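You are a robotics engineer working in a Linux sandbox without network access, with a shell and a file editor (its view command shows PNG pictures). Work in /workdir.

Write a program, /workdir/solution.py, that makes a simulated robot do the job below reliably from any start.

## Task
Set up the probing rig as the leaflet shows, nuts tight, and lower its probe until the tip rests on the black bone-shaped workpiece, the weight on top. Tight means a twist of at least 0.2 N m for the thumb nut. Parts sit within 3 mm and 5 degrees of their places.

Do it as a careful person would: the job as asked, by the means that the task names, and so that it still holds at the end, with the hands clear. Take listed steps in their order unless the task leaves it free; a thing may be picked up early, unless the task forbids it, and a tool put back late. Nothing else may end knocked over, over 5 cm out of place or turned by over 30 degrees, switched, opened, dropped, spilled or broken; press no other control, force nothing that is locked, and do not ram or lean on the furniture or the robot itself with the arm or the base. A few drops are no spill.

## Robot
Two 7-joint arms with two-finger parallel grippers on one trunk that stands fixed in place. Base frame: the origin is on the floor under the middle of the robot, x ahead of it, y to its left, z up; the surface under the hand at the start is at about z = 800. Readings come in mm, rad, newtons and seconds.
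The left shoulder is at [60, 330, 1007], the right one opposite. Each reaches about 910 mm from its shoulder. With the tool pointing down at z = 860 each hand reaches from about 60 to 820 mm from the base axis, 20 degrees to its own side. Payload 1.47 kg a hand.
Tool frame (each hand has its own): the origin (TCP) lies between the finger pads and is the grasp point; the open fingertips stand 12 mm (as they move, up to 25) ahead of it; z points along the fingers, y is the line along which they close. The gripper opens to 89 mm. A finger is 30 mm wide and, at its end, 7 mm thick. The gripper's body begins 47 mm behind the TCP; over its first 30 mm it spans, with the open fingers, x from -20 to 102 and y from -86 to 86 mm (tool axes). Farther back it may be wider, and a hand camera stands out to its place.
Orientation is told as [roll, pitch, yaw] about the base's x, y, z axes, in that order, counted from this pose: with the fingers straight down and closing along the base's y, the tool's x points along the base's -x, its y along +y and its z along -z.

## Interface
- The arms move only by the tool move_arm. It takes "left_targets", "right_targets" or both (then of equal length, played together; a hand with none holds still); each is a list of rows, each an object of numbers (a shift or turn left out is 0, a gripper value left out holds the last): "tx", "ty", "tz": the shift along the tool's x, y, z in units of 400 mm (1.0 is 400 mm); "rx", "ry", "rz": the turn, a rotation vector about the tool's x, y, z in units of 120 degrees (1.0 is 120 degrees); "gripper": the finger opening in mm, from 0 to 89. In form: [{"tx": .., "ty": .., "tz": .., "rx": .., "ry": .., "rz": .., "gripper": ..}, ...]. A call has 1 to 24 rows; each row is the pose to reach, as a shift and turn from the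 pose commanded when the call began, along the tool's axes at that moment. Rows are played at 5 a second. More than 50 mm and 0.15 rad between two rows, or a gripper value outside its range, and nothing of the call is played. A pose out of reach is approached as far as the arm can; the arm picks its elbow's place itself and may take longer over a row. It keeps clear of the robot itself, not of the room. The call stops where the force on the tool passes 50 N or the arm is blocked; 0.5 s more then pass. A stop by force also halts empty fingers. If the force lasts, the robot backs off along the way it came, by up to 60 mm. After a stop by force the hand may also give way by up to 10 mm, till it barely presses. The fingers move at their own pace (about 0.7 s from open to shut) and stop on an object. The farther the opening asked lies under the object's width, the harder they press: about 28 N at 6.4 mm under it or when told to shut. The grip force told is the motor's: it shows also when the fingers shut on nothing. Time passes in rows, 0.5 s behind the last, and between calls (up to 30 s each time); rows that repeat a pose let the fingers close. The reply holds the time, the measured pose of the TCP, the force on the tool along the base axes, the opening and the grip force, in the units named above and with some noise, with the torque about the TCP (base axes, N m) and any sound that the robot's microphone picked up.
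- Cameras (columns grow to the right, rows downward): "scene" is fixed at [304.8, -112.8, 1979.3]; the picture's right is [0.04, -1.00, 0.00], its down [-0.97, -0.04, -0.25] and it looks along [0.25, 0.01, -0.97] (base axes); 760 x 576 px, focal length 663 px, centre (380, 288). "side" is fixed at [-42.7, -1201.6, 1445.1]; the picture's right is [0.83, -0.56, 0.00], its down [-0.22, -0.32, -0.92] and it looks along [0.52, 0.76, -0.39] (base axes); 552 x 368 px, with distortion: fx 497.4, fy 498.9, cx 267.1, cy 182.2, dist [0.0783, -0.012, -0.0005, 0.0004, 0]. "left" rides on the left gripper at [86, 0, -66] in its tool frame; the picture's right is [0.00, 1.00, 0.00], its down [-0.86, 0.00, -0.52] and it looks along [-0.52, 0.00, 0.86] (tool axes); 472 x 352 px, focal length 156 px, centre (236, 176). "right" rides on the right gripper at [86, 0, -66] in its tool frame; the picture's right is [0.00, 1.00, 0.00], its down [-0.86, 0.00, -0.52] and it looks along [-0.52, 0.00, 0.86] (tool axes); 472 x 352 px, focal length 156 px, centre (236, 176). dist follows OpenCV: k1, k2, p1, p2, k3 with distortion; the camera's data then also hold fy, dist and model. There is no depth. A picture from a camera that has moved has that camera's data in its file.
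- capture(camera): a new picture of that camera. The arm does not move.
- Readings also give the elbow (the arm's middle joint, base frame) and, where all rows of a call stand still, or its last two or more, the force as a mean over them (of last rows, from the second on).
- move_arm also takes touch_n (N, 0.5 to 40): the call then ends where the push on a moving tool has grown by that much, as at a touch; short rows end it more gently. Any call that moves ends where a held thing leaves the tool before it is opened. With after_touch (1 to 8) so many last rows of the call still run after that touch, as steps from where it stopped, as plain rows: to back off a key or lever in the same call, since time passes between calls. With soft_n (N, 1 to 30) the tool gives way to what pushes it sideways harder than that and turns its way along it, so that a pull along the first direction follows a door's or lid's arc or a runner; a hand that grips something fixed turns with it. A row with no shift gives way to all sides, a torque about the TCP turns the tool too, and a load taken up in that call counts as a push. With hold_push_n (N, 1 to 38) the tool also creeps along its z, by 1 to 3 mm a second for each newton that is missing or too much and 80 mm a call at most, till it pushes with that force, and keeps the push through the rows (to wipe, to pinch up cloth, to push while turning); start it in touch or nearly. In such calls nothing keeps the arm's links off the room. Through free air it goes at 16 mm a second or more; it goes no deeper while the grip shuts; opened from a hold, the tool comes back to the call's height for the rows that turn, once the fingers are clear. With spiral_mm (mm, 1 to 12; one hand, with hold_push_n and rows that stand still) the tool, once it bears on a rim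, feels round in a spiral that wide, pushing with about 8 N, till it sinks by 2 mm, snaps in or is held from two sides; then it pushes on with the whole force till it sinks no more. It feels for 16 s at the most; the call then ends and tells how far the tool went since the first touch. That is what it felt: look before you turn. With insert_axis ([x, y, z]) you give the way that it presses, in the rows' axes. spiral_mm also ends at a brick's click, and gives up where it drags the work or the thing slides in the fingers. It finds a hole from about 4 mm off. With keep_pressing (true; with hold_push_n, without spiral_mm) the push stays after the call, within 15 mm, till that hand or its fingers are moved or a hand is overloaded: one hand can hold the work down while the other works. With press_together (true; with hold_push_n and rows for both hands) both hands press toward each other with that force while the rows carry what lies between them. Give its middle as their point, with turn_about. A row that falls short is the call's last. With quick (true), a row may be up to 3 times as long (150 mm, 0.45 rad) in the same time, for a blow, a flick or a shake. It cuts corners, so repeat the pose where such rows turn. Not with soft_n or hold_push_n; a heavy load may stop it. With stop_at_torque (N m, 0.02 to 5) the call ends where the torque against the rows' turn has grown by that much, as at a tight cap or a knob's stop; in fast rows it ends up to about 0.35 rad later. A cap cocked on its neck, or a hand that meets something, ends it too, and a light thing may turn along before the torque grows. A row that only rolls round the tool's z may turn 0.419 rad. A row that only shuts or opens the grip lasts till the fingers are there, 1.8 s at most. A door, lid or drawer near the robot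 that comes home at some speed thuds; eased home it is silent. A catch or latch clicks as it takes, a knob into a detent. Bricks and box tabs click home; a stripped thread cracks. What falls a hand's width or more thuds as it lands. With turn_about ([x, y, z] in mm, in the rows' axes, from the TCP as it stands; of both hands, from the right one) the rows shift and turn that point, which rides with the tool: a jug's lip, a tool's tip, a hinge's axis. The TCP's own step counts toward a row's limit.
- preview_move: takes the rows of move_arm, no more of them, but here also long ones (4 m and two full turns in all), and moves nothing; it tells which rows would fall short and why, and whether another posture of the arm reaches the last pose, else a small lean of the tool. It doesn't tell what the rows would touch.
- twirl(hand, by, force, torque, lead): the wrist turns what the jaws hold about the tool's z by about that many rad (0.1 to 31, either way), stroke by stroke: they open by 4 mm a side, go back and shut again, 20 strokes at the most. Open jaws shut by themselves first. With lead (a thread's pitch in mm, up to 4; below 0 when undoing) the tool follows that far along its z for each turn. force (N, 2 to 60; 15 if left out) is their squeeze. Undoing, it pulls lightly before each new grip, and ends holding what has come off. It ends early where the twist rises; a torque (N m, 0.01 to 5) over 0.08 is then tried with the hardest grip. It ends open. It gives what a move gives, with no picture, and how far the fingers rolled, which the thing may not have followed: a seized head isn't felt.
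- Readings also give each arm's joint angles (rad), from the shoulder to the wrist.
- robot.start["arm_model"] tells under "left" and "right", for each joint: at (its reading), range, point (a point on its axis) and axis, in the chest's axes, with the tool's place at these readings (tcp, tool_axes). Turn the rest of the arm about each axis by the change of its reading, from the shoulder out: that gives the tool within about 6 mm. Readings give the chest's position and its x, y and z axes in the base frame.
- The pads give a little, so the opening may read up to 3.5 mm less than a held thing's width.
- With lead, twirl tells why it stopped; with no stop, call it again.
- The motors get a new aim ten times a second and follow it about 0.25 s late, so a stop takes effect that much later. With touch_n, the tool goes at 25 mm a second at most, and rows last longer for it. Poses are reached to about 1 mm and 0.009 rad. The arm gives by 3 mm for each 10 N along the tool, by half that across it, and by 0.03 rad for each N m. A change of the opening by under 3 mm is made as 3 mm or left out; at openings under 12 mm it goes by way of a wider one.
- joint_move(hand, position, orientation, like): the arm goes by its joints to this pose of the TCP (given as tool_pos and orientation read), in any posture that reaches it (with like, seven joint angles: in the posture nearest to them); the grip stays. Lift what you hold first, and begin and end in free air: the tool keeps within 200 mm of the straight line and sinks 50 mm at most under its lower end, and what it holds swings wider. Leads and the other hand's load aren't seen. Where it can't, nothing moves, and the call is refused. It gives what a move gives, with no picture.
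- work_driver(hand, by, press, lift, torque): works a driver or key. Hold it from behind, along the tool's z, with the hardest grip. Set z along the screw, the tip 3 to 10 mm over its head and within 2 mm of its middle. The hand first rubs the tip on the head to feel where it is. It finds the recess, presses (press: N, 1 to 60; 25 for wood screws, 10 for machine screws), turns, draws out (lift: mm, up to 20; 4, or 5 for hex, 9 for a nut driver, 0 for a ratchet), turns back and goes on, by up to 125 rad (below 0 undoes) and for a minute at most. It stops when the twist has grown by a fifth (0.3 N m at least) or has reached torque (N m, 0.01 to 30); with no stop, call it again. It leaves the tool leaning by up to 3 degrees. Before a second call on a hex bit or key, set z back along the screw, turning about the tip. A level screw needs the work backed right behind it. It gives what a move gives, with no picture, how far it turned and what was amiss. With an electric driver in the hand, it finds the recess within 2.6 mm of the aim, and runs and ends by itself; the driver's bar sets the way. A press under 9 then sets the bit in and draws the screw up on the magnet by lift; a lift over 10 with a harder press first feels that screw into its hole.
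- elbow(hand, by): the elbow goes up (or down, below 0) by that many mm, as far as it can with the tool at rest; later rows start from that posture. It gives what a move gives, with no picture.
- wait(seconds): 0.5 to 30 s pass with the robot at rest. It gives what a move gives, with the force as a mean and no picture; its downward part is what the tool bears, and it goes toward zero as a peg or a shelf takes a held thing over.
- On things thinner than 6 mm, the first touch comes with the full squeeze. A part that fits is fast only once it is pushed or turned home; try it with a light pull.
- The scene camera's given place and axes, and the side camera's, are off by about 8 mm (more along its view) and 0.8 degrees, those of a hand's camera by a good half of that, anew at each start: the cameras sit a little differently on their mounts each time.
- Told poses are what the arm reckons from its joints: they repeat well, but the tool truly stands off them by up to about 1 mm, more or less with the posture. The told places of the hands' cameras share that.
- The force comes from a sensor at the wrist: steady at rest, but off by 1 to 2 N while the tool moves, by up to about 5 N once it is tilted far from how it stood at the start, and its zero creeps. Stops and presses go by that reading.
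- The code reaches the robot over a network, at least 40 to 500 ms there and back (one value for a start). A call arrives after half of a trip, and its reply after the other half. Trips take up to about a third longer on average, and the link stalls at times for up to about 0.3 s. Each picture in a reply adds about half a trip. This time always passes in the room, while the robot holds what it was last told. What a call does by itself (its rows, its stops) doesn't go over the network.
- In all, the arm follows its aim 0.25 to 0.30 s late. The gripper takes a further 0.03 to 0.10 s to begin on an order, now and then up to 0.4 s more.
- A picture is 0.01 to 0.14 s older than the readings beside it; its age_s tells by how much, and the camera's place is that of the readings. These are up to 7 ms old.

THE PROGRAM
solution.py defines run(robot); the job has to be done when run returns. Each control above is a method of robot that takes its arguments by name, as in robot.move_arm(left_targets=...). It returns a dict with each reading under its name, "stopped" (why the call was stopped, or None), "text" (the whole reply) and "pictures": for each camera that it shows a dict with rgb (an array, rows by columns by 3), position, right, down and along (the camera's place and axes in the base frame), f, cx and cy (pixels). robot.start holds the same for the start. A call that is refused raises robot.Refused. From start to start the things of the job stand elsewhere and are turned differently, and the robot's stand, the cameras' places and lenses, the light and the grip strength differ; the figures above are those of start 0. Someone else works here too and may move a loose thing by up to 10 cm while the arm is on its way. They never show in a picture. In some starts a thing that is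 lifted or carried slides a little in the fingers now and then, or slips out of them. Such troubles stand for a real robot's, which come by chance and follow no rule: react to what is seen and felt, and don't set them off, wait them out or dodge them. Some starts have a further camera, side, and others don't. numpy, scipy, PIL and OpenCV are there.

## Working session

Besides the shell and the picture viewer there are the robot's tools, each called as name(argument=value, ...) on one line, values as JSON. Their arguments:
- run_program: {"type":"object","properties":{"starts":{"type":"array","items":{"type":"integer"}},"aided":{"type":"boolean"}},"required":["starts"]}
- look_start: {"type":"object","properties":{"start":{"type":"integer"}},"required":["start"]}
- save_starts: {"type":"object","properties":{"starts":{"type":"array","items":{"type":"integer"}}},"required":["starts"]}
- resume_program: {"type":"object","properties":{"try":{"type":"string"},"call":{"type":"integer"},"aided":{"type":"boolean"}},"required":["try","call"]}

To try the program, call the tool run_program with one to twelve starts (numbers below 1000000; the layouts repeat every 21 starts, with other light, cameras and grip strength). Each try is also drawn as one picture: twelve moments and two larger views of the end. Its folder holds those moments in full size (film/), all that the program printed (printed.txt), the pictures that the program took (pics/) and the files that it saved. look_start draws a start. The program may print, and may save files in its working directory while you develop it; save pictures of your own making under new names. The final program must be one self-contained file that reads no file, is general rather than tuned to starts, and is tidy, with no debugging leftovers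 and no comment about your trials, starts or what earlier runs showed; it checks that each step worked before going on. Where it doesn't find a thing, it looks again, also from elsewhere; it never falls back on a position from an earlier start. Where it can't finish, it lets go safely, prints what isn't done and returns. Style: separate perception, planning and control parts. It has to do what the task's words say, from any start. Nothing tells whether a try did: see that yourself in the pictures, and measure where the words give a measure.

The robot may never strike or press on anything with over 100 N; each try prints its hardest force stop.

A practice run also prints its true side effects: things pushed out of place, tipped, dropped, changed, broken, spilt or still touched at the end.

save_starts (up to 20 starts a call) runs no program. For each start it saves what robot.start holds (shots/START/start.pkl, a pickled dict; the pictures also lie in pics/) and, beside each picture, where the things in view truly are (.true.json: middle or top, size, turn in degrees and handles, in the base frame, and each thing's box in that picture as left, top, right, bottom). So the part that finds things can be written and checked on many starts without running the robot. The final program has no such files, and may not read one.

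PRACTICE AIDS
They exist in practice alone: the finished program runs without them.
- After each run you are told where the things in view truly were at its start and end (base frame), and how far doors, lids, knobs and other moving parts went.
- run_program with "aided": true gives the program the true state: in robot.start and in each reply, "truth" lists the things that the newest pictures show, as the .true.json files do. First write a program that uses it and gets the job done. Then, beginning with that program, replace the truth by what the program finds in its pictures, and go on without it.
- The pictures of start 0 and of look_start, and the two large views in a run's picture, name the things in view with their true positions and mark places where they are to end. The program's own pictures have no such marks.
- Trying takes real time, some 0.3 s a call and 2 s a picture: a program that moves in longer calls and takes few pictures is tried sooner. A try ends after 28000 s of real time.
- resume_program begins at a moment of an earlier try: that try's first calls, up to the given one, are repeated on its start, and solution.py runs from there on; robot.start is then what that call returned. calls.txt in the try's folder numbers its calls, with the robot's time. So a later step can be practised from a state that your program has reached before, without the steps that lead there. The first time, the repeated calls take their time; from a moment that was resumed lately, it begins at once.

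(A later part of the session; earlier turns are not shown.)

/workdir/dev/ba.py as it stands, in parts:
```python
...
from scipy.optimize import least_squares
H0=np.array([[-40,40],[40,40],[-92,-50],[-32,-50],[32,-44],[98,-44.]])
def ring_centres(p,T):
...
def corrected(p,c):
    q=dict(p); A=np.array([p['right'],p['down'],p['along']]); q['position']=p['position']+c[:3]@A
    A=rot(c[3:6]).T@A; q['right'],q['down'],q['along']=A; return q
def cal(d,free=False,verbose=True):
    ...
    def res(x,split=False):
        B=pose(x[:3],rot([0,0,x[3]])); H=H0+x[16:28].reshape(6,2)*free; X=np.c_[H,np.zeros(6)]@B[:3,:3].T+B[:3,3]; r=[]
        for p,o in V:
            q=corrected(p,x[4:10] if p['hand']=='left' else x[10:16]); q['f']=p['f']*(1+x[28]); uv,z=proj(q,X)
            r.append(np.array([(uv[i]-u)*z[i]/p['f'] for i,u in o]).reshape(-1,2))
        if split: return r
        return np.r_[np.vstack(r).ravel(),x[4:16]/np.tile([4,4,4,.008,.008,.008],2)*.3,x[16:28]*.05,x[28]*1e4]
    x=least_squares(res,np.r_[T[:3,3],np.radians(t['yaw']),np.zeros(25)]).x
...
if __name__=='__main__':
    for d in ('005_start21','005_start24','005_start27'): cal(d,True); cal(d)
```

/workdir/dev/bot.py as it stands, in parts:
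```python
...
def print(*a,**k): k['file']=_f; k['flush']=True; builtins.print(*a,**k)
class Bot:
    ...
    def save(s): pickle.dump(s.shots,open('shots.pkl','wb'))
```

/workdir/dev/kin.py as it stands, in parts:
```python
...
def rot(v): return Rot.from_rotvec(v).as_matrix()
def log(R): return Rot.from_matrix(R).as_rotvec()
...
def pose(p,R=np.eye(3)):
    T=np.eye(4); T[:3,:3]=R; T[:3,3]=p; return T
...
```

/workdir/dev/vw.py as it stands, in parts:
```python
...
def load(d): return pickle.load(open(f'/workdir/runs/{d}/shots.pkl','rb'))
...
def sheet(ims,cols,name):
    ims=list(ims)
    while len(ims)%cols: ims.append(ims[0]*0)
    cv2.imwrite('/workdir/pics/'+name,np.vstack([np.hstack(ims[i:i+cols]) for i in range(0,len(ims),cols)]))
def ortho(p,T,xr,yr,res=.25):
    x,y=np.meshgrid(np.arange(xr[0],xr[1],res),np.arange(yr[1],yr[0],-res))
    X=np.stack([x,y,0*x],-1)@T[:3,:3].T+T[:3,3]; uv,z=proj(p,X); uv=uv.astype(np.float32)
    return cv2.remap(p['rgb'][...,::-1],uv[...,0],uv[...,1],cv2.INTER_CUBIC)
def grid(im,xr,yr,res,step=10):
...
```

View /workdir/pics/a.png

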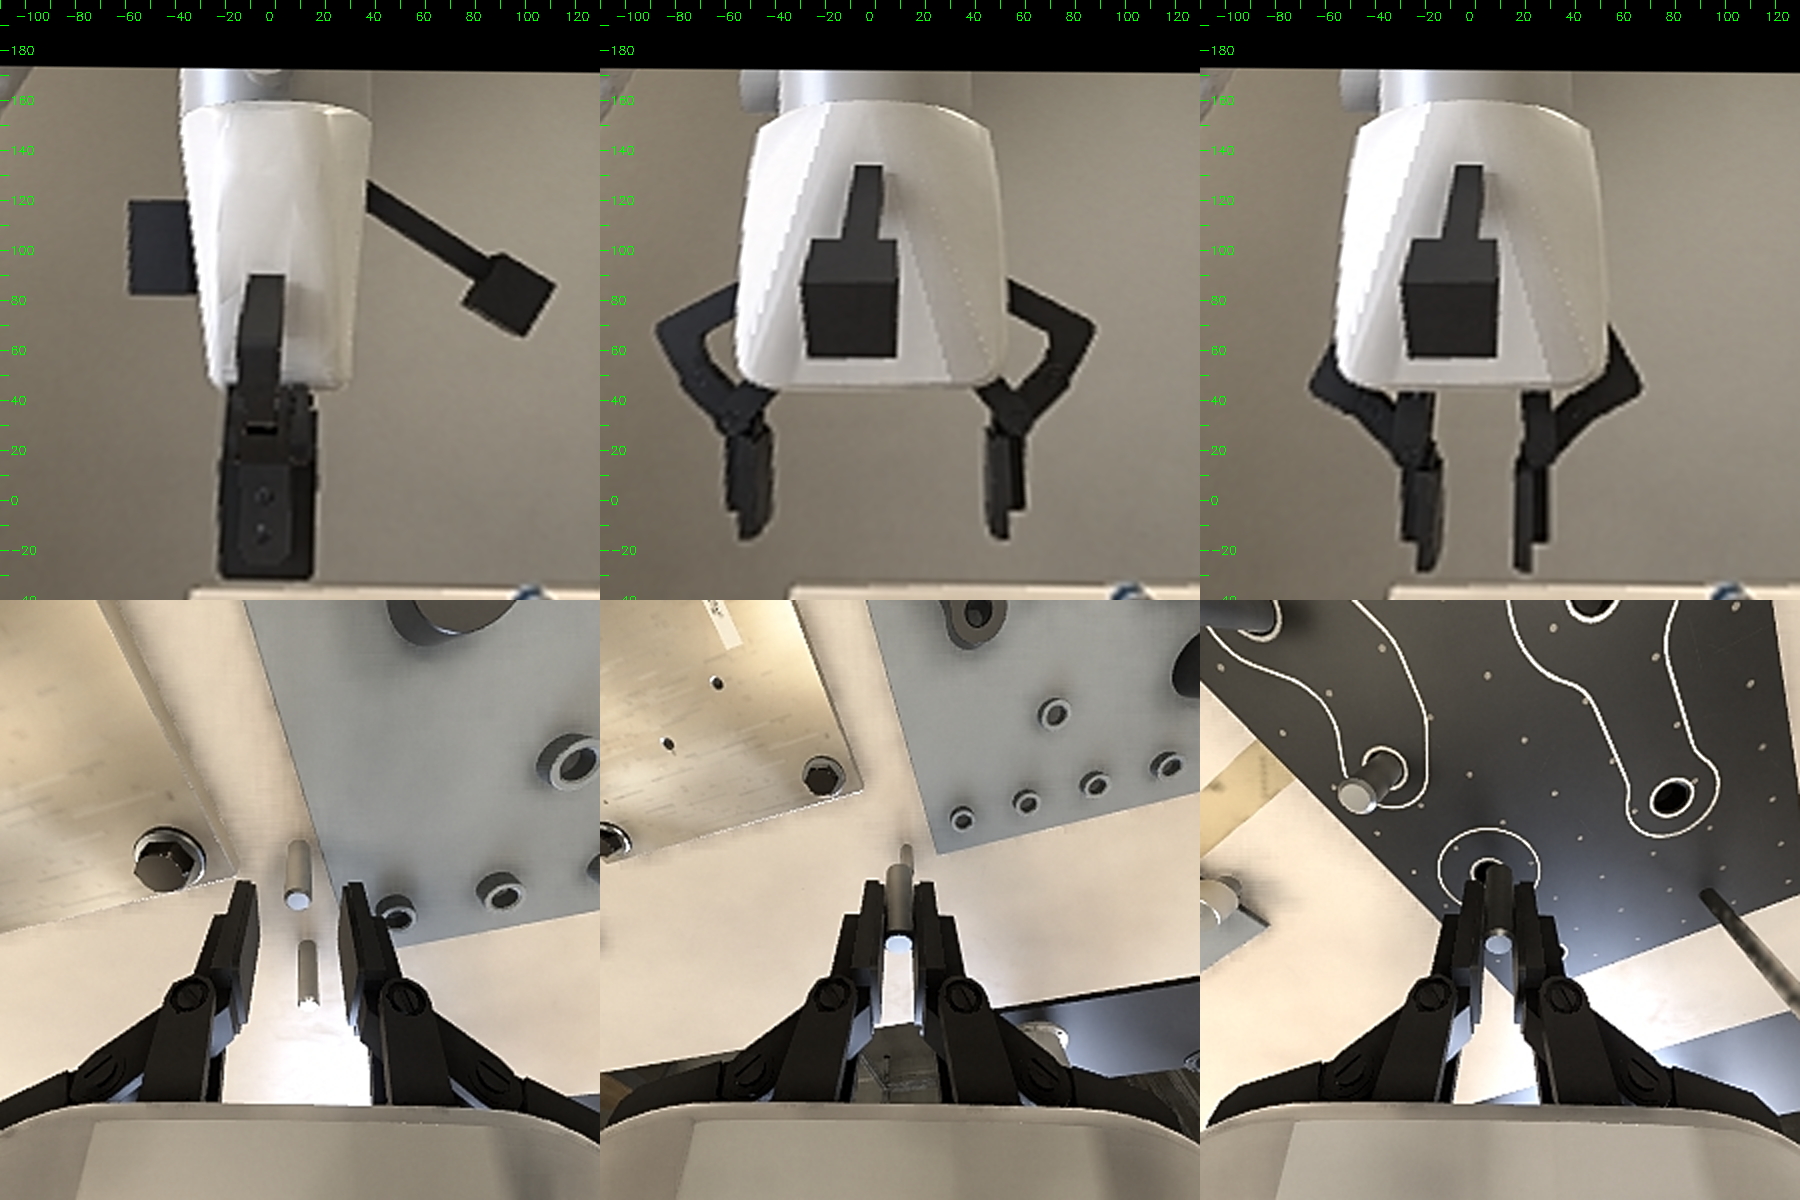

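```bash
cd /workdir
grep -E "^(go|jm)" runs/006_start21/log.txt | sed -E 's/ F .* q / q /' | cut -c1-130 | sed -n '8,40p' | awk 'NR%3==0'
cd dev; python3 - <<'E'
from vw import *
from kin import *
import ba
from scipy.optimize import least_squares
# mean orthophoto with per-view alignment
ba.H0[:]=[[-40,41],[40,41],[-92,-51],[-32,-51],[32,-44],[98,-44.]]
acc=[];xr,yr=(-135,135),(-95,95)
for d in ('005_start21','005_start24','005_start27'):
    x,S=ba.cal(d,verbose=False)
    for p in S:
        if p['tag']!='base': continue
        q=ba.corrected(p,x[4:10] if p['hand']=='left' else x[10:16]); B=pose(x[:3],rot([0,0,x[3]]))
        o=ortho(q,B,xr,yr,.2).mean(2).astype(np.float32)
        if not acc: acc.append(o); continue
        acc.append(o)
ref=acc[1]; f=lambda o: np.clip(cv2.GaussianBlur(o,(0,0),4)-cv2.GaussianBlur(o,(0,0),12),-30,30)
out=[]
for o in acc:
    try:
        m=(cv2.erode((o>0).astype(np.uint8),np.ones((41,41)))); mm=np.zeros_like(m); mm[70:-70,70:-70]=1
        c,M=cv2.findTransformECC(f(ref),f(o),np.eye(3,dtype=np.float32),cv2.MOTION_HOMOGRAPHY,(3,50,1e-5),m*mm,5)
        w=cv2.warpPerspective(o,M,o.shape[::-1],flags=cv2.INTER_LINEAR|cv2.WARP_INVERSE_MAP); w[w<=0]=np.nan; out.append(w/np.nanmedian(w[300:600,300:1000]))
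    except Exception as e: pass
m=np.nanmedian(out,0); print(len(out)); np.save('/workdir/pics/baseortho.npy',m)
# dots -> affine to nominal grid
g=cv2.GaussianBlur(m.astype(np.float32),(0,0),3); P=[];Q=[]
for X in np.arange(-112.5,113,25):
  for Y in np.arange(-75,76,25):
    u,v=int((X-xr[0])/.2),int((yr[1]-Y)/.2); w=g[v-14:v+15,u-14:u+15]; b=np.percentile(w,30)
    if max(w[0].max(),w[-1].max(),w[:,0].max(),w[:,-1].max())>b+.15 or w.max()<b+.2: continue
    w=np.clip(w-b-.1,0,None); j,i=np.mgrid[-14:15,-14:15]; P.append([u+(w*i).sum()/w.sum(),v+(w*j).sum()/w.sum(),1]); Q.append([X,Y])
P,Q=np.array(P),np.array(Q); A=np.linalg.lstsq(P,Q,rcond=None)[0]; print(len(P),A.round(4),(P@A-Q).std(0))
Ai=np.linalg.inv(np.c_[A,[0,0,1]])
from scipy.ndimage import map_coordinates as mc
def samp(X): uv=np.concatenate([X,np.ones(X.shape[:-1]+(1,))],-1)@Ai; return mc(g,[uv[...,1],uv[...,0]],order=1)
t=np.linspace(0,6.283,90)
for h in ba.H0:
    from scipy.optimize import minimize
    r=minimize(lambda z:-samp(z[:2]+z[2]*np.c_[np.cos(t),np.sin(t)]).mean(),np.r_[h,8.3],method='Nelder-Mead'); print('ring',r.x.round(2))
s=np.arange(-5,5,.1)
for n,X in dict(r=np.stack(np.meshgrid(125+s,np.arange(-60,20.)),-1),l=np.stack(np.meshgrid(-125+s,np.arange(-60,20.)),-1),t=np.stack(np.meshgrid(85+s,np.arange(-80,80.)),-1)[...,::-1],b=np.stack(np.meshgrid(-85+s,np.arange(-80,80.)),-1)[...,::-1]).items():
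    pr=np.abs(np.gradient(samp(X).mean(0))); print(n,s[pr.argmax()].round(1))
def trace(c,angs,r0,r1):
    r=np.arange(r0,r1,.05); return [round(r[samp(np.array(c)+r[:,None]*[np.cos(a),np.sin(a)]).argmax()],1).item() for a in np.radians(angs)]
print('bone big',trace([-40,40],range(0,360,15),12,36)); print('bone small',trace([40,40],range(0,360,15),12,30))
print('round',trace([32,-45],range(0,360,45),12,30))
y=np.arange(50,72,.05); print('bone top',[(x,round(y[samp(np.c_[0*y+x,y]).argmax()]-40,1).item()) for x in range(-30,42,3)])
print('bowed end',trace([-32,-52],range(0,360,15),12,24))
y=np.arange(-40,-12,.05); print('bow top',[(x,round(y[samp(np.c_[0*y+x-62,y]).argmax()]+52,1).item()) for x in range(0,40,3)])
y=np.arange(-73,-45,.05); print('bow bot',[(x,round(y[samp(np.c_[0*y+x-62,y]).argmax()]+52,1).item()) for x in range(0,22,3)])
E
```

```text
go left 34.1 [429.2, 150.3, 960.2] [0.0, 0.0, 2.541] q [0.422, -0.185, 0.03, 2.26, 0.005, 1.066, -0.152] None
go left 40.4 [553.0, -60.1, 842.3] [0.0, 0.0, 2.543] q [0.574, 0.667, 0.126, 1.47, -0.091, 1.012, 0.124] stopped in row 10 (left h
go left 45.5 [645.5, 144.8, 877.6] [-0.004, 0.0, 3.14] q [0.326, 0.571, -0.024, 1.515, 0.012, 1.059, 0.298] None
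go left 53.9 [646.4, -12.4, 989.5] [0.0, 0.002, 2.545] q [0.492, 0.911, 0.106, 0.621, -0.084, 1.611, -0.044] None
jm left 80.9 [632.8, 290.4, 950.5] [0.0, 0.003, 2.842] q [0.072, 0.361, -0.002, 1.62, 0.002, 1.159, -0.232] None
go left 87.8 [632.9, 289.4, 989.9] [-0.007, 0.0, 2.847] q [0.073, 0.344, 0.0, 1.532, -0.007, 1.265, -0.218] None
go left 103.5 [586.4, -9.2, 990.2] [-0.007, -0.004, 2.539] q [0.45, 0.565, 0.187, 1.206, -0.108, 1.382, 0.028] None
go left 108.8 [639.2, 415.9, 847.4] [-0.002, -0.001, 2.841] q [-0.129, 0.51, -0.019, 1.702, 0.009, 0.932, -0.454] None
go left 118.8 [522.3, -20.1, 871.0] [0.004, 0.005, 2.538] q [0.414, 0.471, 0.276, 1.714, -0.147, 0.972, 0.14] None
32Traceback (most recent call last):
  File "<stdin>", line 32, in <module>
    _assert_2d(a, b)
    ~~~~~~~~~~^^^^^^
    raise LinAlgError('%d-dimensional array given. Array must be '
            'two-dimensional' % a.ndim)
numpy.linalg.LinAlgError: 1-dimensional array given. Array must be two-dimensional
```

```bash
cd /workdir/dev; cat > /tmp/m2.py <<'E'
import sys; sys.path.insert(0,'/workdir/dev')
from vw import *
from scipy.optimize import minimize
H0=np.array([[-40,41],[40,41],[-92,-51],[-32,-51],[32,-44],[98,-44.]])
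xr,yr=(-135,135),(-95,95)
m=np.nan_to_num(np.load('/workdir/pics/baseortho.npy'))
cv2.imwrite('/workdir/pics/a.png',cv2.resize(np.clip(m*80,0,255).astype(np.uint8),None,fx=.5,fy=.5))
g=cv2.GaussianBlur(m.astype(np.float32),(0,0),3); P=[];Q=[]
for X in np.arange(-112.5,113,25):
  for Y in np.arange(-75,76,25):
    u,v=int((X-xr[0])/.2),int((yr[1]-Y)/.2); w=g[v-30:v+31,u-30:u+31]; j,i=np.unravel_index(w.argmax(),w.shape); u+=i-30; v+=j-30
    w=g[v-14:v+15,u-14:u+15]; b=np.percentile(w,30)
    if max(w[0].max(),w[-1].max(),w[:,0].max(),w[:,-1].max())>b+.15 or w.max()<b+.2: continue
    w=np.clip(w-b-.1,0,None); j,i=np.mgrid[-14:15,-14:15]; P.append([u+(w*i).sum()/w.sum(),v+(w*j).sum()/w.sum(),1]); Q.append([X,Y])
P,Q=np.array(P),np.array(Q); A=np.linalg.lstsq(P,Q,rcond=None)[0]; print(len(P),A.round(4),(P@A-Q).std(0))
Ai=np.linalg.inv(np.c_[A,[0,0,1]])
from scipy.ndimage import map_coordinates as mc
def samp(X): uv=np.concatenate([X,np.ones(X.shape[:-1]+(1,))],-1)@Ai; return mc(g,[uv[...,1],uv[...,0]],order=1)
t=np.linspace(0,6.283,90); C=[]
for h in H0:
    r=min((minimize(lambda z:-samp(z[:2]+z[2]*np.c_[np.cos(t),np.sin(t)]).mean(),np.r_[h+[0,dy],8.3],method='Nelder-Mead') for dy in (-2,0,2)),key=lambda r:r.fun); print('ring',r.x.round(2)); C.append(r.x[:2])
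s=np.arange(-5,5,.1)
for n,X in dict(r=np.stack(np.meshgrid(125+s,np.arange(-60,20.)),-1),l=np.stack(np.meshgrid(-125+s,np.arange(-60,20.)),-1),t=np.stack(np.meshgrid(85+s,np.arange(-80,80.)),-1)[...,::-1],b=np.stack(np.meshgrid(-85+s,np.arange(-80,80.)),-1)[...,::-1]).items():
    pr=np.abs(np.gradient(samp(X).mean(0))); print(n,s[pr.argmax()].round(1))
def trace(c,angs,r0,r1):
    r=np.arange(r0,r1,.05); return [round(r[samp(np.array(c)+r[:,None]*[np.cos(a),np.sin(a)]).argmax()],1).item() for a in np.radians(angs)]
print('bone big',trace(C[0],range(0,360,15),12,36)); print('bone small',trace(C[1],range(0,360,15),12,30))
print('round',trace(C[4],range(0,360,45),12,30))
y=np.arange(10,30,.05); print('bone top',[(x,round(y[samp(np.c_[0*y+x,y+C[0][1]]).argmax()],1).item()) for x in range(-30,42,3)])
print('bowed end',trace(C[3],range(0,360,15),12,24)); c=(C[2]+C[3])/2
y=np.arange(11,36,.05); print('bow top',[(x,round(y[samp(np.c_[0*y+x,y]+c).argmax()],1).item()) for x in range(0,40,3)])
y=np.arange(-20,6,.05); print('bow bot',[(x,round(y[samp(np.c_[0*y+x,y]+c).argmax()],1).item()) for x in range(0,22,3)])
E
python3 /tmp/m2.py
```

```text
45 [[ 1.995000e-01  2.000000e-04]
 [ 3.000000e-04 -1.999000e-01]
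 [-1.347031e+02  9.353470e+01]] [0.05134023 0.05375478]
ring [-40.01  39.96   8.04]
ring [39.99 39.96  8.04]
ring [-91.95 -51.96   8.03]
ring [-32.   -52.01   8.03]
ring [ 31.98 -45.01   8.02]
ring [ 97.96 -45.01   8.04]
r -0.4
l 0.5
t -0.3
b 0.3
bone big [15.5, 14.4, 28.7, 26.2, 26.0, 26.0, 25.9, 26.0, 26.1, 26.1, 25.9, 25.9, 26.0, 25.9, 26.1, 26.0, 26.0, 26.0, 25.9, 26.0, 25.9, 26.0, 28.7, 15.9]
bone small [17.9, 17.9, 18.0, 18.0, 18.0, 18.0, 17.8, 18.0, 18.0, 19.5, 25.9, 13.9, 14.0, 13.9, 26.1, 19.3, 17.9, 17.9, 18.0, 17.9, 18.0, 17.9, 18.0, 17.9]
round [24.1, 23.9, 23.8, 23.9, 23.9, 23.9, 24.0, 24.0]
bone top [(-30, 23.9), (-27, 22.5), (-24, 20.5), (-21, 18.1), (-18, 15.7), (-15, 14.2), (-12, 13.4), (-9, 13.0), (-6, 13.0), (-3, 13.0), (0, 13.0), (3, 13.0), (6, 13.0), (9, 13.0), (12, 13.0), (15, 13.0), (18, 13.0), (21, 13.2), (24, 13.2), (27, 13.8), (30, 15.2), (33, 16.6), (36, 17.6), (39, 18.0)]
bowed end [16.4, 16.4, 16.5, 16.4, 16.6, 17.8, 20.9, 24.0, 24.0, 22.8, 13.3, 13.8, 14.3, 20.8, 17.8, 16.6, 16.4, 16.5, 16.3, 16.4, 16.5, 16.4, 16.4, 16.4]
bow top [(0, 31.3), (3, 31.1), (6, 30.5), (9, 29.7), (12, 28.9), (15, 28.1), (18, 27.5), (21, 26.7), (24, 25.5), (27, 23.3), (30, 20.9), (33, 18.5), (36, 16.1), (39, 13.7)]
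bow bot [(0, -2.5), (3, -2.7), (6, -3.5), (9, -4.7), (12, -6.9), (15, -9.1), (18, -11.5), (21, -13.7)]
```

```bash
cd /workdir/dev
cat > bench.py <<'E'
from vw import *
from kin import *
import json
xr,yr=(-750,850),(250,1350)   # picture x = -base y, picture y = base x
def sc(s):
    p=pickle.load(open(f'/workdir/shots/{s}/start.pkl','rb'))['pictures']['scene']
    th=json.load(open(f'/workdir/shots/{s}/pics/000_scene.true.json'))['things']
    return p,th
M=np.array([[0,1,0],[-1,0,0],[0,0,1.]])
def o(s,res=2):
    p,th=sc(s); return ortho(p,pose([0,0,806],M),xr,yr,res)
if __name__=='__main__':
  f=lambda im:(lambda g:cv2.GaussianBlur(g,(0,0),1.5)-cv2.GaussianBlur(g,(0,0),15))(np.log(im.astype(np.float32).mean(2)+10))
  ref=f(o(6)); t=ref[270:420,130:640]; out=[]
  for s in range(21):
    im=o(s); m=cv2.matchTemplate(f(im),t,cv2.TM_CCOEFF_NORMED); _,v,_,l=cv2.minMaxLoc(m); d=np.array(l)-[130,270]
    print(s,round(v,2),-d[::-1]*2,end=' | ')
    out.append(cv2.warpAffine(im,np.float32([[1,0,-d[0]],[0,1,-d[1]]]),im.shape[1::-1]))
  sheet([cv2.resize(i[40:480,20:760],None,fx=.5,fy=.5,interpolation=cv2.INTER_AREA) for i in out[:20]],5,'a.png')
E
python3 bench.py
```

```text
0 0.44 [ 34 -32] | 1 0.53 [-86  74] | 2 0.39 [ 24 -42] | 3 0.31 [-30  34] | 4 0.37 [-98 120] | 5 0.33 [-82  82] | 6 1.0 [0 0] | 7 0.4 [70 76] | 8 0.37 [-74 -74] | 9 0.55 [ 8 88] | 10 0.43 [-24 -30] | 11 0.4 [-68  40] | 12 0.41 [-92  24] | 13 0.46 [32 30] | 14 0.58 [18 98] | 15 0.37 [ 4 46] | 16 0.57 [ 28 -22] | 17 0.35 [-34  42] | 18 0.4 [-86 -32] | 19 0.33 [-50 102] | 20 0.45 [42 30] | 
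```

View /workdir/pics/a.png

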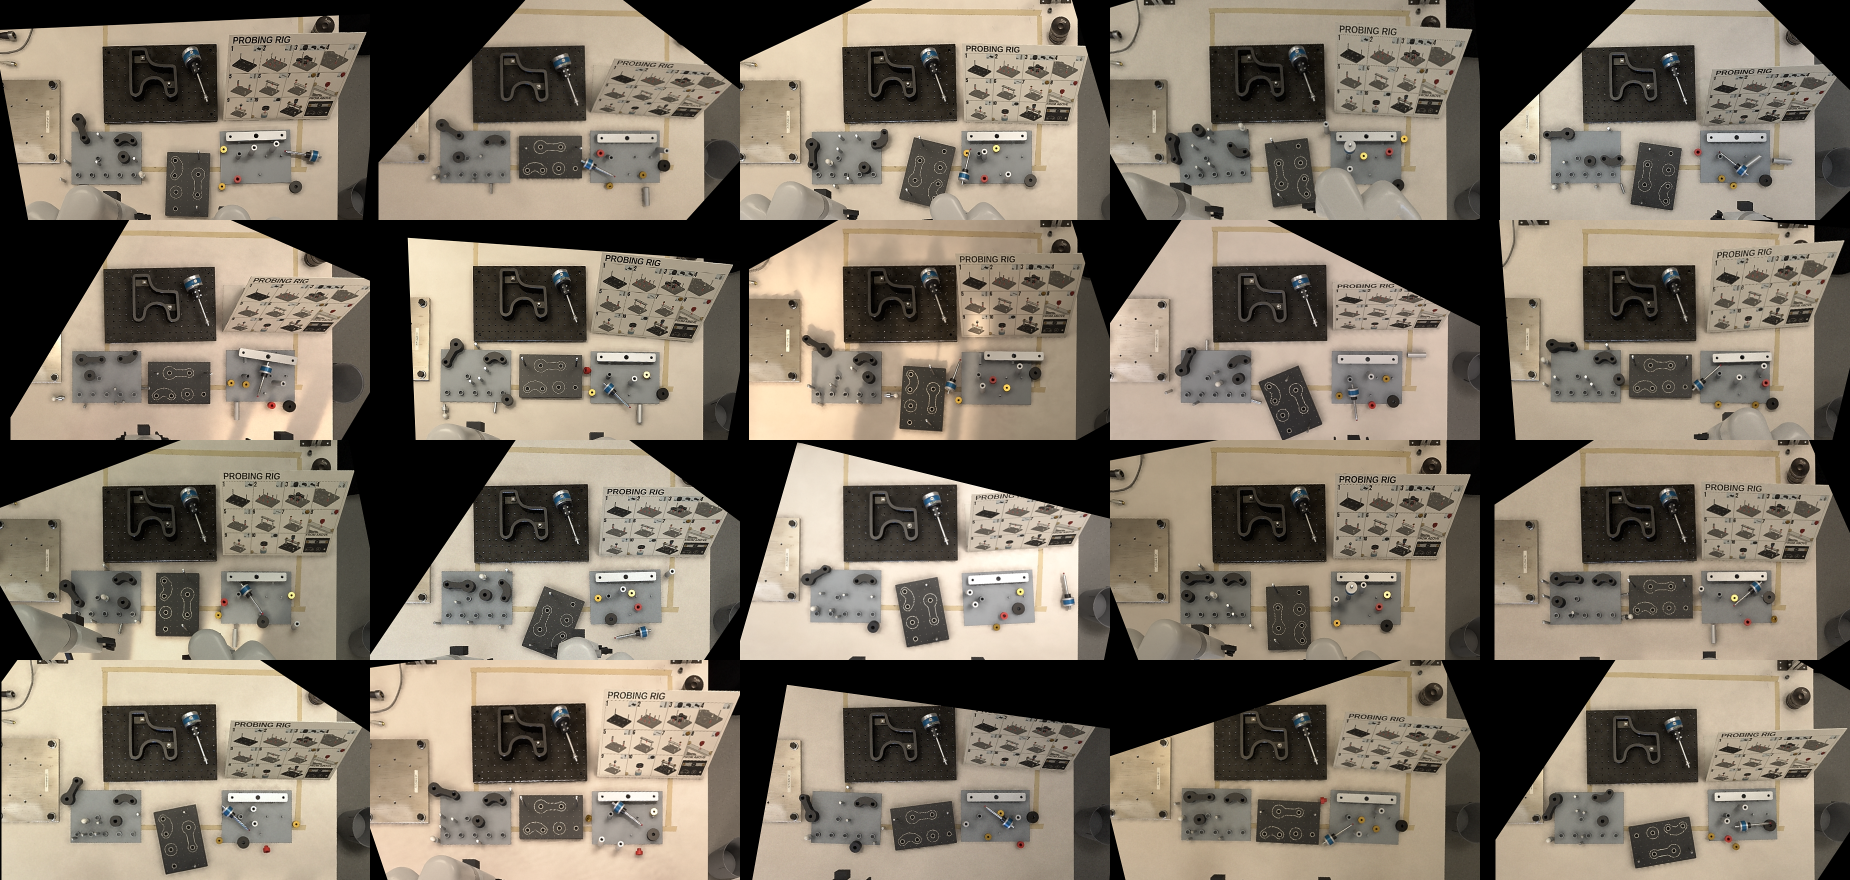

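```bash
cd /workdir/dev; python3 - <<'E'
import re
s=open('ba.py').read()
s=s.replace("H0=np.array([[-40,40],[40,40],[-92,-50],[-32,-50],[32,-44],[98,-44.]])","H0=np.array([[-40,40],[40,40],[-92,-52],[-32,-52],[32,-45],[98,-45.]])").replace("r-8.3","r-8").replace(",816]",",818]").replace("x[28]*1e4]","x[28]*1e4,(x[2]-818)*10]")
s=s.replace("if __name__","def calibrated(d):\n    x,S=cal(d,verbose=False)\n    return [corrected(p,x[4:10] if p['hand']=='left' else x[10:16]) for p in S if p['hand']!='scene']\nif __name__").replace("cal(d,True); ","")
open('ba.py','w').write(s)
E
python3 ba.py; python3 - <<'E'
from vw import *
from kin import *
from ba import calibrated
S=calibrated('005_start27'); ims=[]
def lying(tag,c,yaw,tilt,xr,yr,res):
    out=[]
    for p in S:
        if p['tag']==tag:
            a=rot([0,0,np.radians(yaw)])@[np.sin(np.radians(tilt)),0,np.cos(np.radians(tilt))]
            v=p['position']-c; u=np.cross(v,a); u/=np.linalg.norm(u)
            out.append(grid(ortho(p,pose(c,np.c_[a,u,np.cross(a,u)]),xr,yr,res),xr,yr,res,5))
    return out
a=lying('probe',np.array([583,-298,827.]),138-90,90,(-80,80),(-28,28),.18)
b=lying('ball',np.array([516,384,811.]),-87-90,92,(-35,35),(-20,20),.13)
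c=lying('bush',np.array([684,-184,813.]),-73-90,59,(-21,21),(-21,21),.135)
W=1800; H=312
pad=lambda i,w:cv2.copyMakeBorder(i[:H,:w],0,max(0,H-i.shape[0]),0,max(0,w-i.shape[1]),0)
cv2.imwrite('../pics/a.png',np.vstack([np.hstack([pad(a[0],900),pad(a[1],900)]),np.hstack([pad(i,600) for i in b]),np.hstack([pad(i,600) for i in c])]))
E
```

```text
005_start21 base [552.7  -60.71 818.01] 178.36 [553.0, -60.0, 858.0] 178.0 
 L [ 1.   2.3 -1.2] [-0.46 -0.06 -0.9 ] R [-1.5 -5.2 -1. ] [-0.02  0.21 -0.04]
l6[0.3 0.5]0.18 l6[0.1 0.3]0.29 l6[-0.1  0.1]0.14 l6[-0.1 -0.2]0.11 l6[-0.4 -0.3]0.15 l6[ 0.2 -0.4]0.11 r5[-0.5  0.1]0.14 r6[-0.2  0.4]0.17 r6[0.1 0.3]0.12 r6[ 0.2 -0.1]0.18 r6[ 0.2 -0.1]0.12 r6[ 0.1 -0.6]0.16
005_start24 base [549.22  12.8  817.96] 7.26 [549.0, 13.0, 858.0] 7.0 
 L [-4.1  0.7  4.6] [ 0.06  0.34 -0.18] R [1.4 1.8 8.9] [ 0.39  0.62 -0.28]
l5[-0.7 -0.6]0.11 l6[-0.2 -1.2]0.15 l6[ 0.4 -0.4]0.20 l6[0.7 0.1]0.13 l6[0.3 1. ]0.24 l6[-0.6  1. ]0.28 r6[ 1.  -0.3]0.46 r6[ 0.8 -0.6]0.47 r6[-0.3 -0.6]0.46 r6[-0.8 -0. ]0.40 r6[-0.8  0.6]0.16 r6[0.  0.9]0.17
005_start27 base [660.09 -35.15 818.01] -89.88 [660.0, -35.0, 858.0] -90.0 
 L [ 2.8 -2.7  0.6] [ 0.25 -0.95 -0.35] R [ 0.5 -1.1 -4.1] [-0.4  -0.29 -0.1 ]
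l6[-0.7 -0.1]0.18 l6[0.7 0.1]0.24 r6[-0.1 -0. ]0.14 r6[-0.  -0.5]0.16 r6[-0.1 -0. ]0.08 r6[0.3 0.4]0.23 r6[-0.1  0. ]0.15 r5[0.  0.1]0.15
```

View /workdir/pics/a.png

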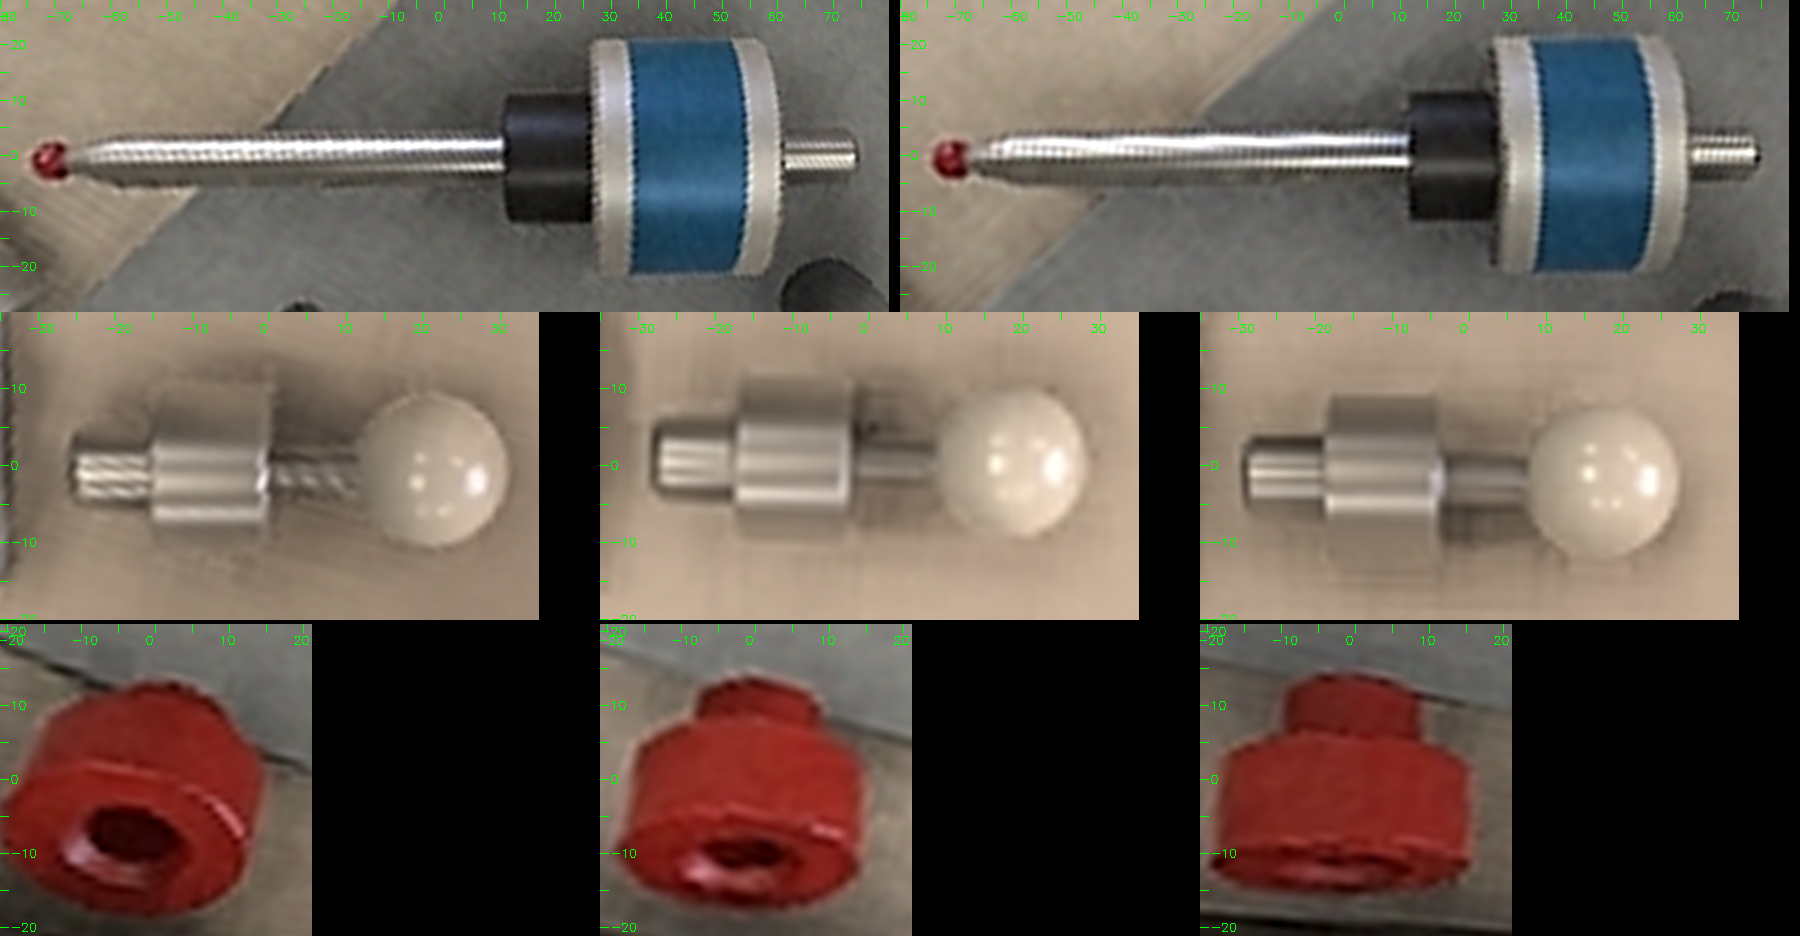

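```bash
cd /workdir/dev
python3 - <<'E'
from vw import *
from kin import *
from ba import calibrated
from bench import M
S=calibrated('005_start27'); S0=calibrated('005_start21')
def med(S,h,z,xr,yr,res):
    ims=[]
    for p in S:
        if p['hand']!=h: continue
        q=dict(p); im=p['rgb'].copy(); im[im==0]=1; im[205:]=0; q['rgb']=im
        o=ortho(q,pose([0,0,z],M),xr,yr,res).astype(np.float32); m=cv2.erode((o.min(2)>0).astype(np.uint8),np.ones((9,9)))
        x,y=np.meshgrid(np.arange(xr[0],xr[1],res),np.arange(yr[1],yr[0],-res)); d=np.hypot(y-p['position'][0],-x-p['position'][1])
        o[(m==0)|(d>260)]=np.nan; ims.append(o)
    return grid(np.nan_to_num(np.nanmedian(ims,0)).astype(np.uint8),xr,yr,res)
import warnings; warnings.simplefilter('ignore')
a=med(S0,'left',816,(-470,-110),(540,820),.4); b=med(S,'right',816,(160,520),(540,820),.4)
c=med(S0,'left',806,(-470,-110),(540,820),.4); d=med(S,'right',806,(160,520),(540,820),.4)
sheet([a,b,c,d],2,'a.png')
E
```

```text
(no output)
```

View /workdir/pics/a.png

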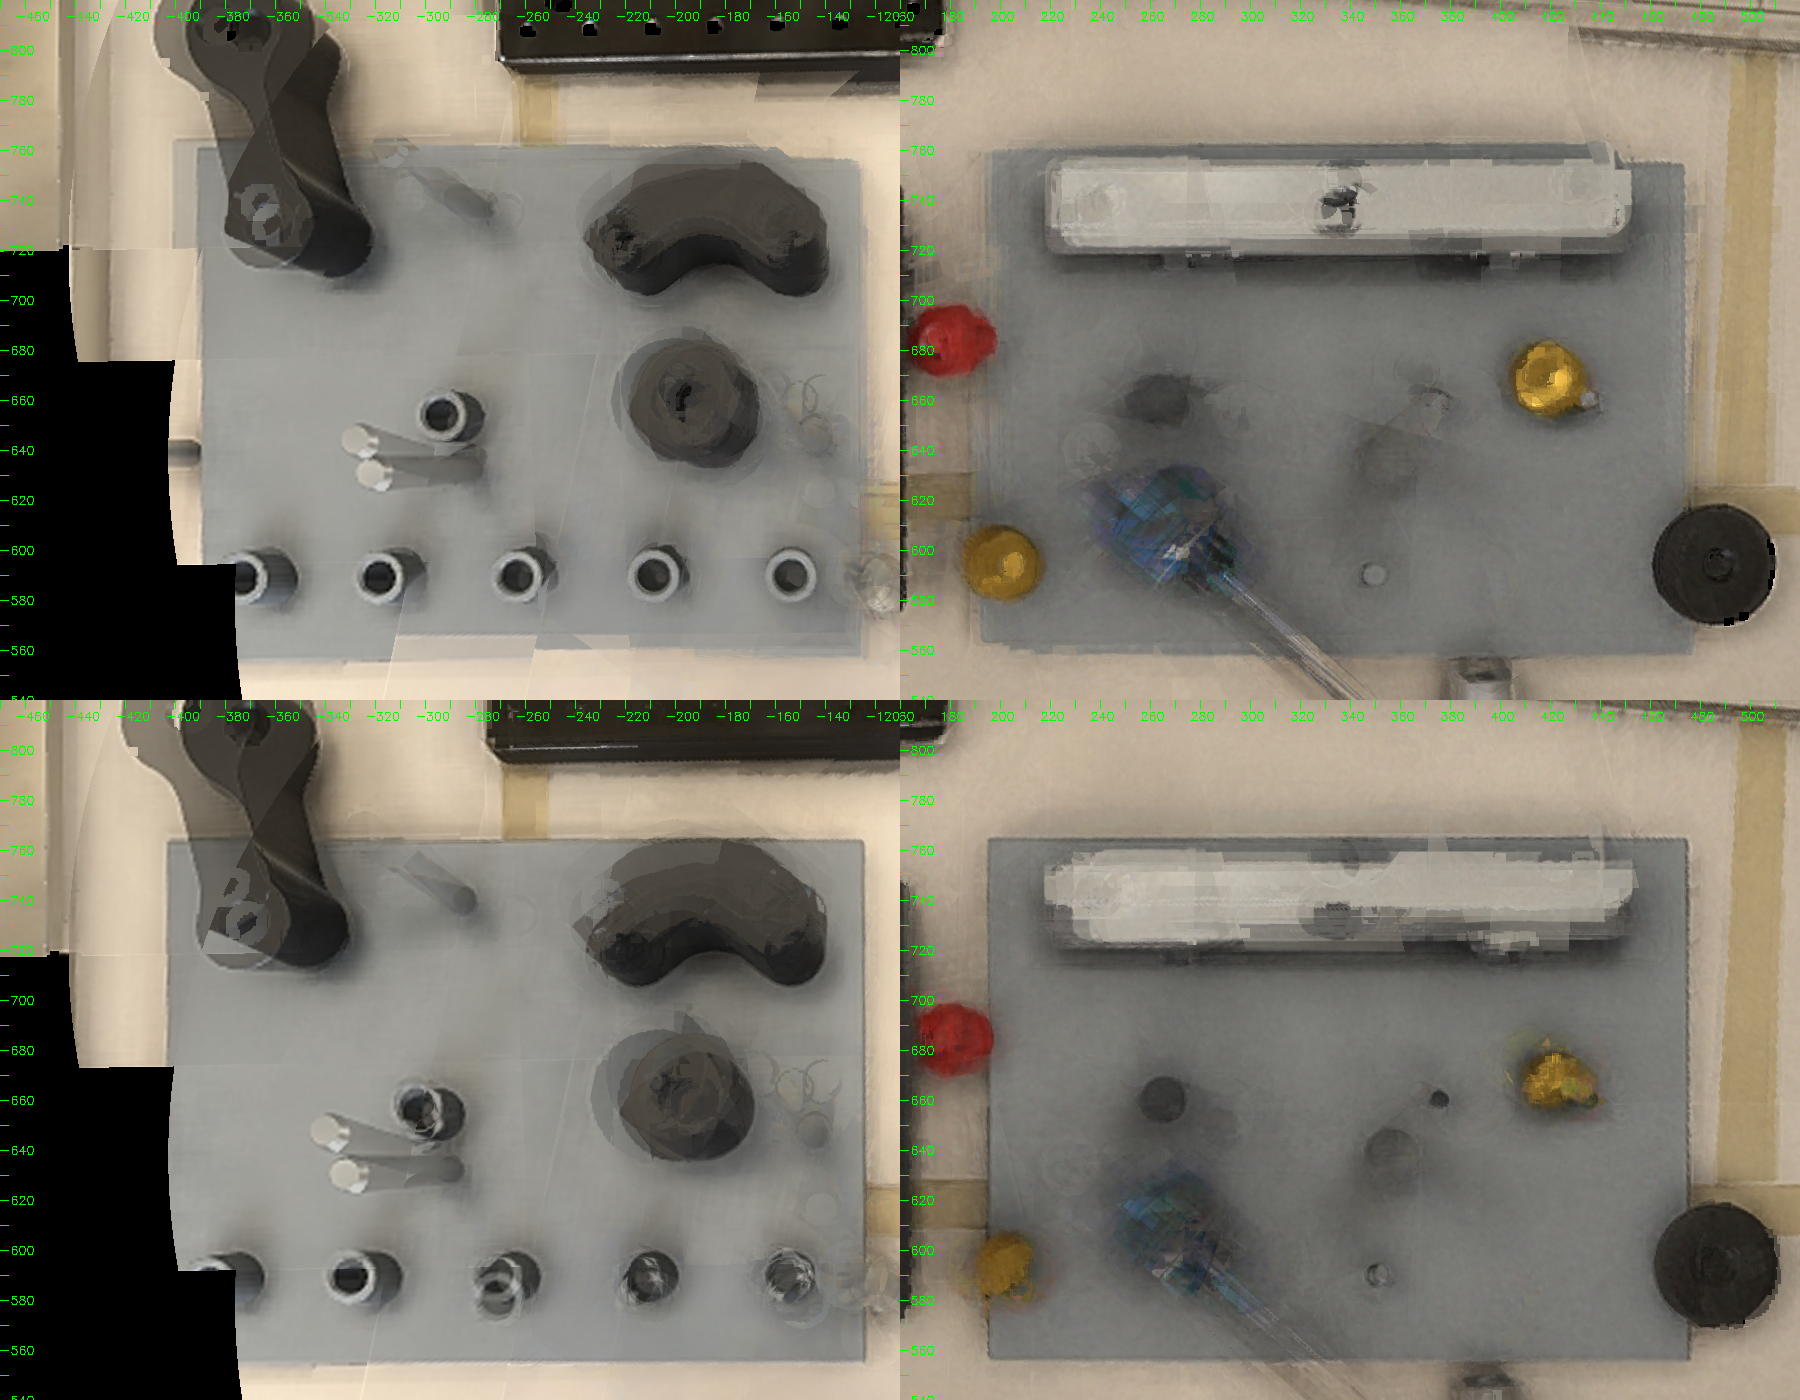

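```bash
cd /workdir/dev; python3 - <<'E'
from vw import *
from kin import *
from ba import calibrated,corrected
from bench import M,sc
from scipy.optimize import least_squares,minimize
S=calibrated('005_start27')
V=[p for p in load('003_start0')] if 0 else None
import json
def L(n):
    p=json.load(open(f'../runs/003_start0/pics/{n}_right.json')); p={k:np.array(v) if isinstance(v,list) else v for k,v in p.items()}; p['rgb']=cv2.imread(f'../runs/003_start0/pics/{n}_right.png')[...,::-1].copy(); return p
V=[L(n) for n in ('004','007','009','012')]
def plane(x):
    return pose([x[0],-360,800],rot([0,0,x[2]])@M@rot([x[1],0,0]))
def cost(x):
    o=[ortho(p,plane(x),(-120,150),(5,80),1.5).mean(2).astype(np.float32) for p in V[:2]]+[ortho(sc(0)[0],plane(x),(-120,150),(5,80),1.5).mean(2).astype(np.float32)]
    o=[cv2.GaussianBlur(i,(0,0),2) for i in o]; return -np.corrcoef(o[0].ravel(),o[1].ravel())[0,1]
best=sorted((cost([a,t,y]),a,t,y) for a in range(790,860,5) for t in np.arange(.5,1.4,.1) for y in(-.05,0,.05))[:3]; print(best)
x=minimize(cost,best[0][1:],method='Nelder-Mead').x; print(x,np.degrees(x[1:]))
a=grid(ortho(V[0],plane(x),(-260,300),(-30,330),.7),(-260,300),(-30,330),.7,20)
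p=sc(6)[0]; p=dict(p); 
from bench import o
xr,yr=(-750,750),(300,1200)
p=sc(0)[0]; 
# align scene camera 0 on tray corners
im=ortho(p,pose([0,0,806],M),xr,yr,1)
cv2.imwrite('../pics/a.png',np.vstack([cv2.copyMakeBorder(a,0,0,0,1500-a.shape[1],0),grid(im,xr,yr,1,25)]))
E
```

```text
[(np.float64(-0.9935829944240521), 815, np.float64(1.0999999999999999), 0), (np.float64(-0.9910799907289183), 810, np.float64(0.9999999999999999), 0), (np.float64(-0.9846959164070788), 820, np.float64(1.1999999999999997), 0)]
[8.13685089e+02 1.08414325e+00 2.15773412e-05] [6.21168326e+01 1.23629058e-03]
```

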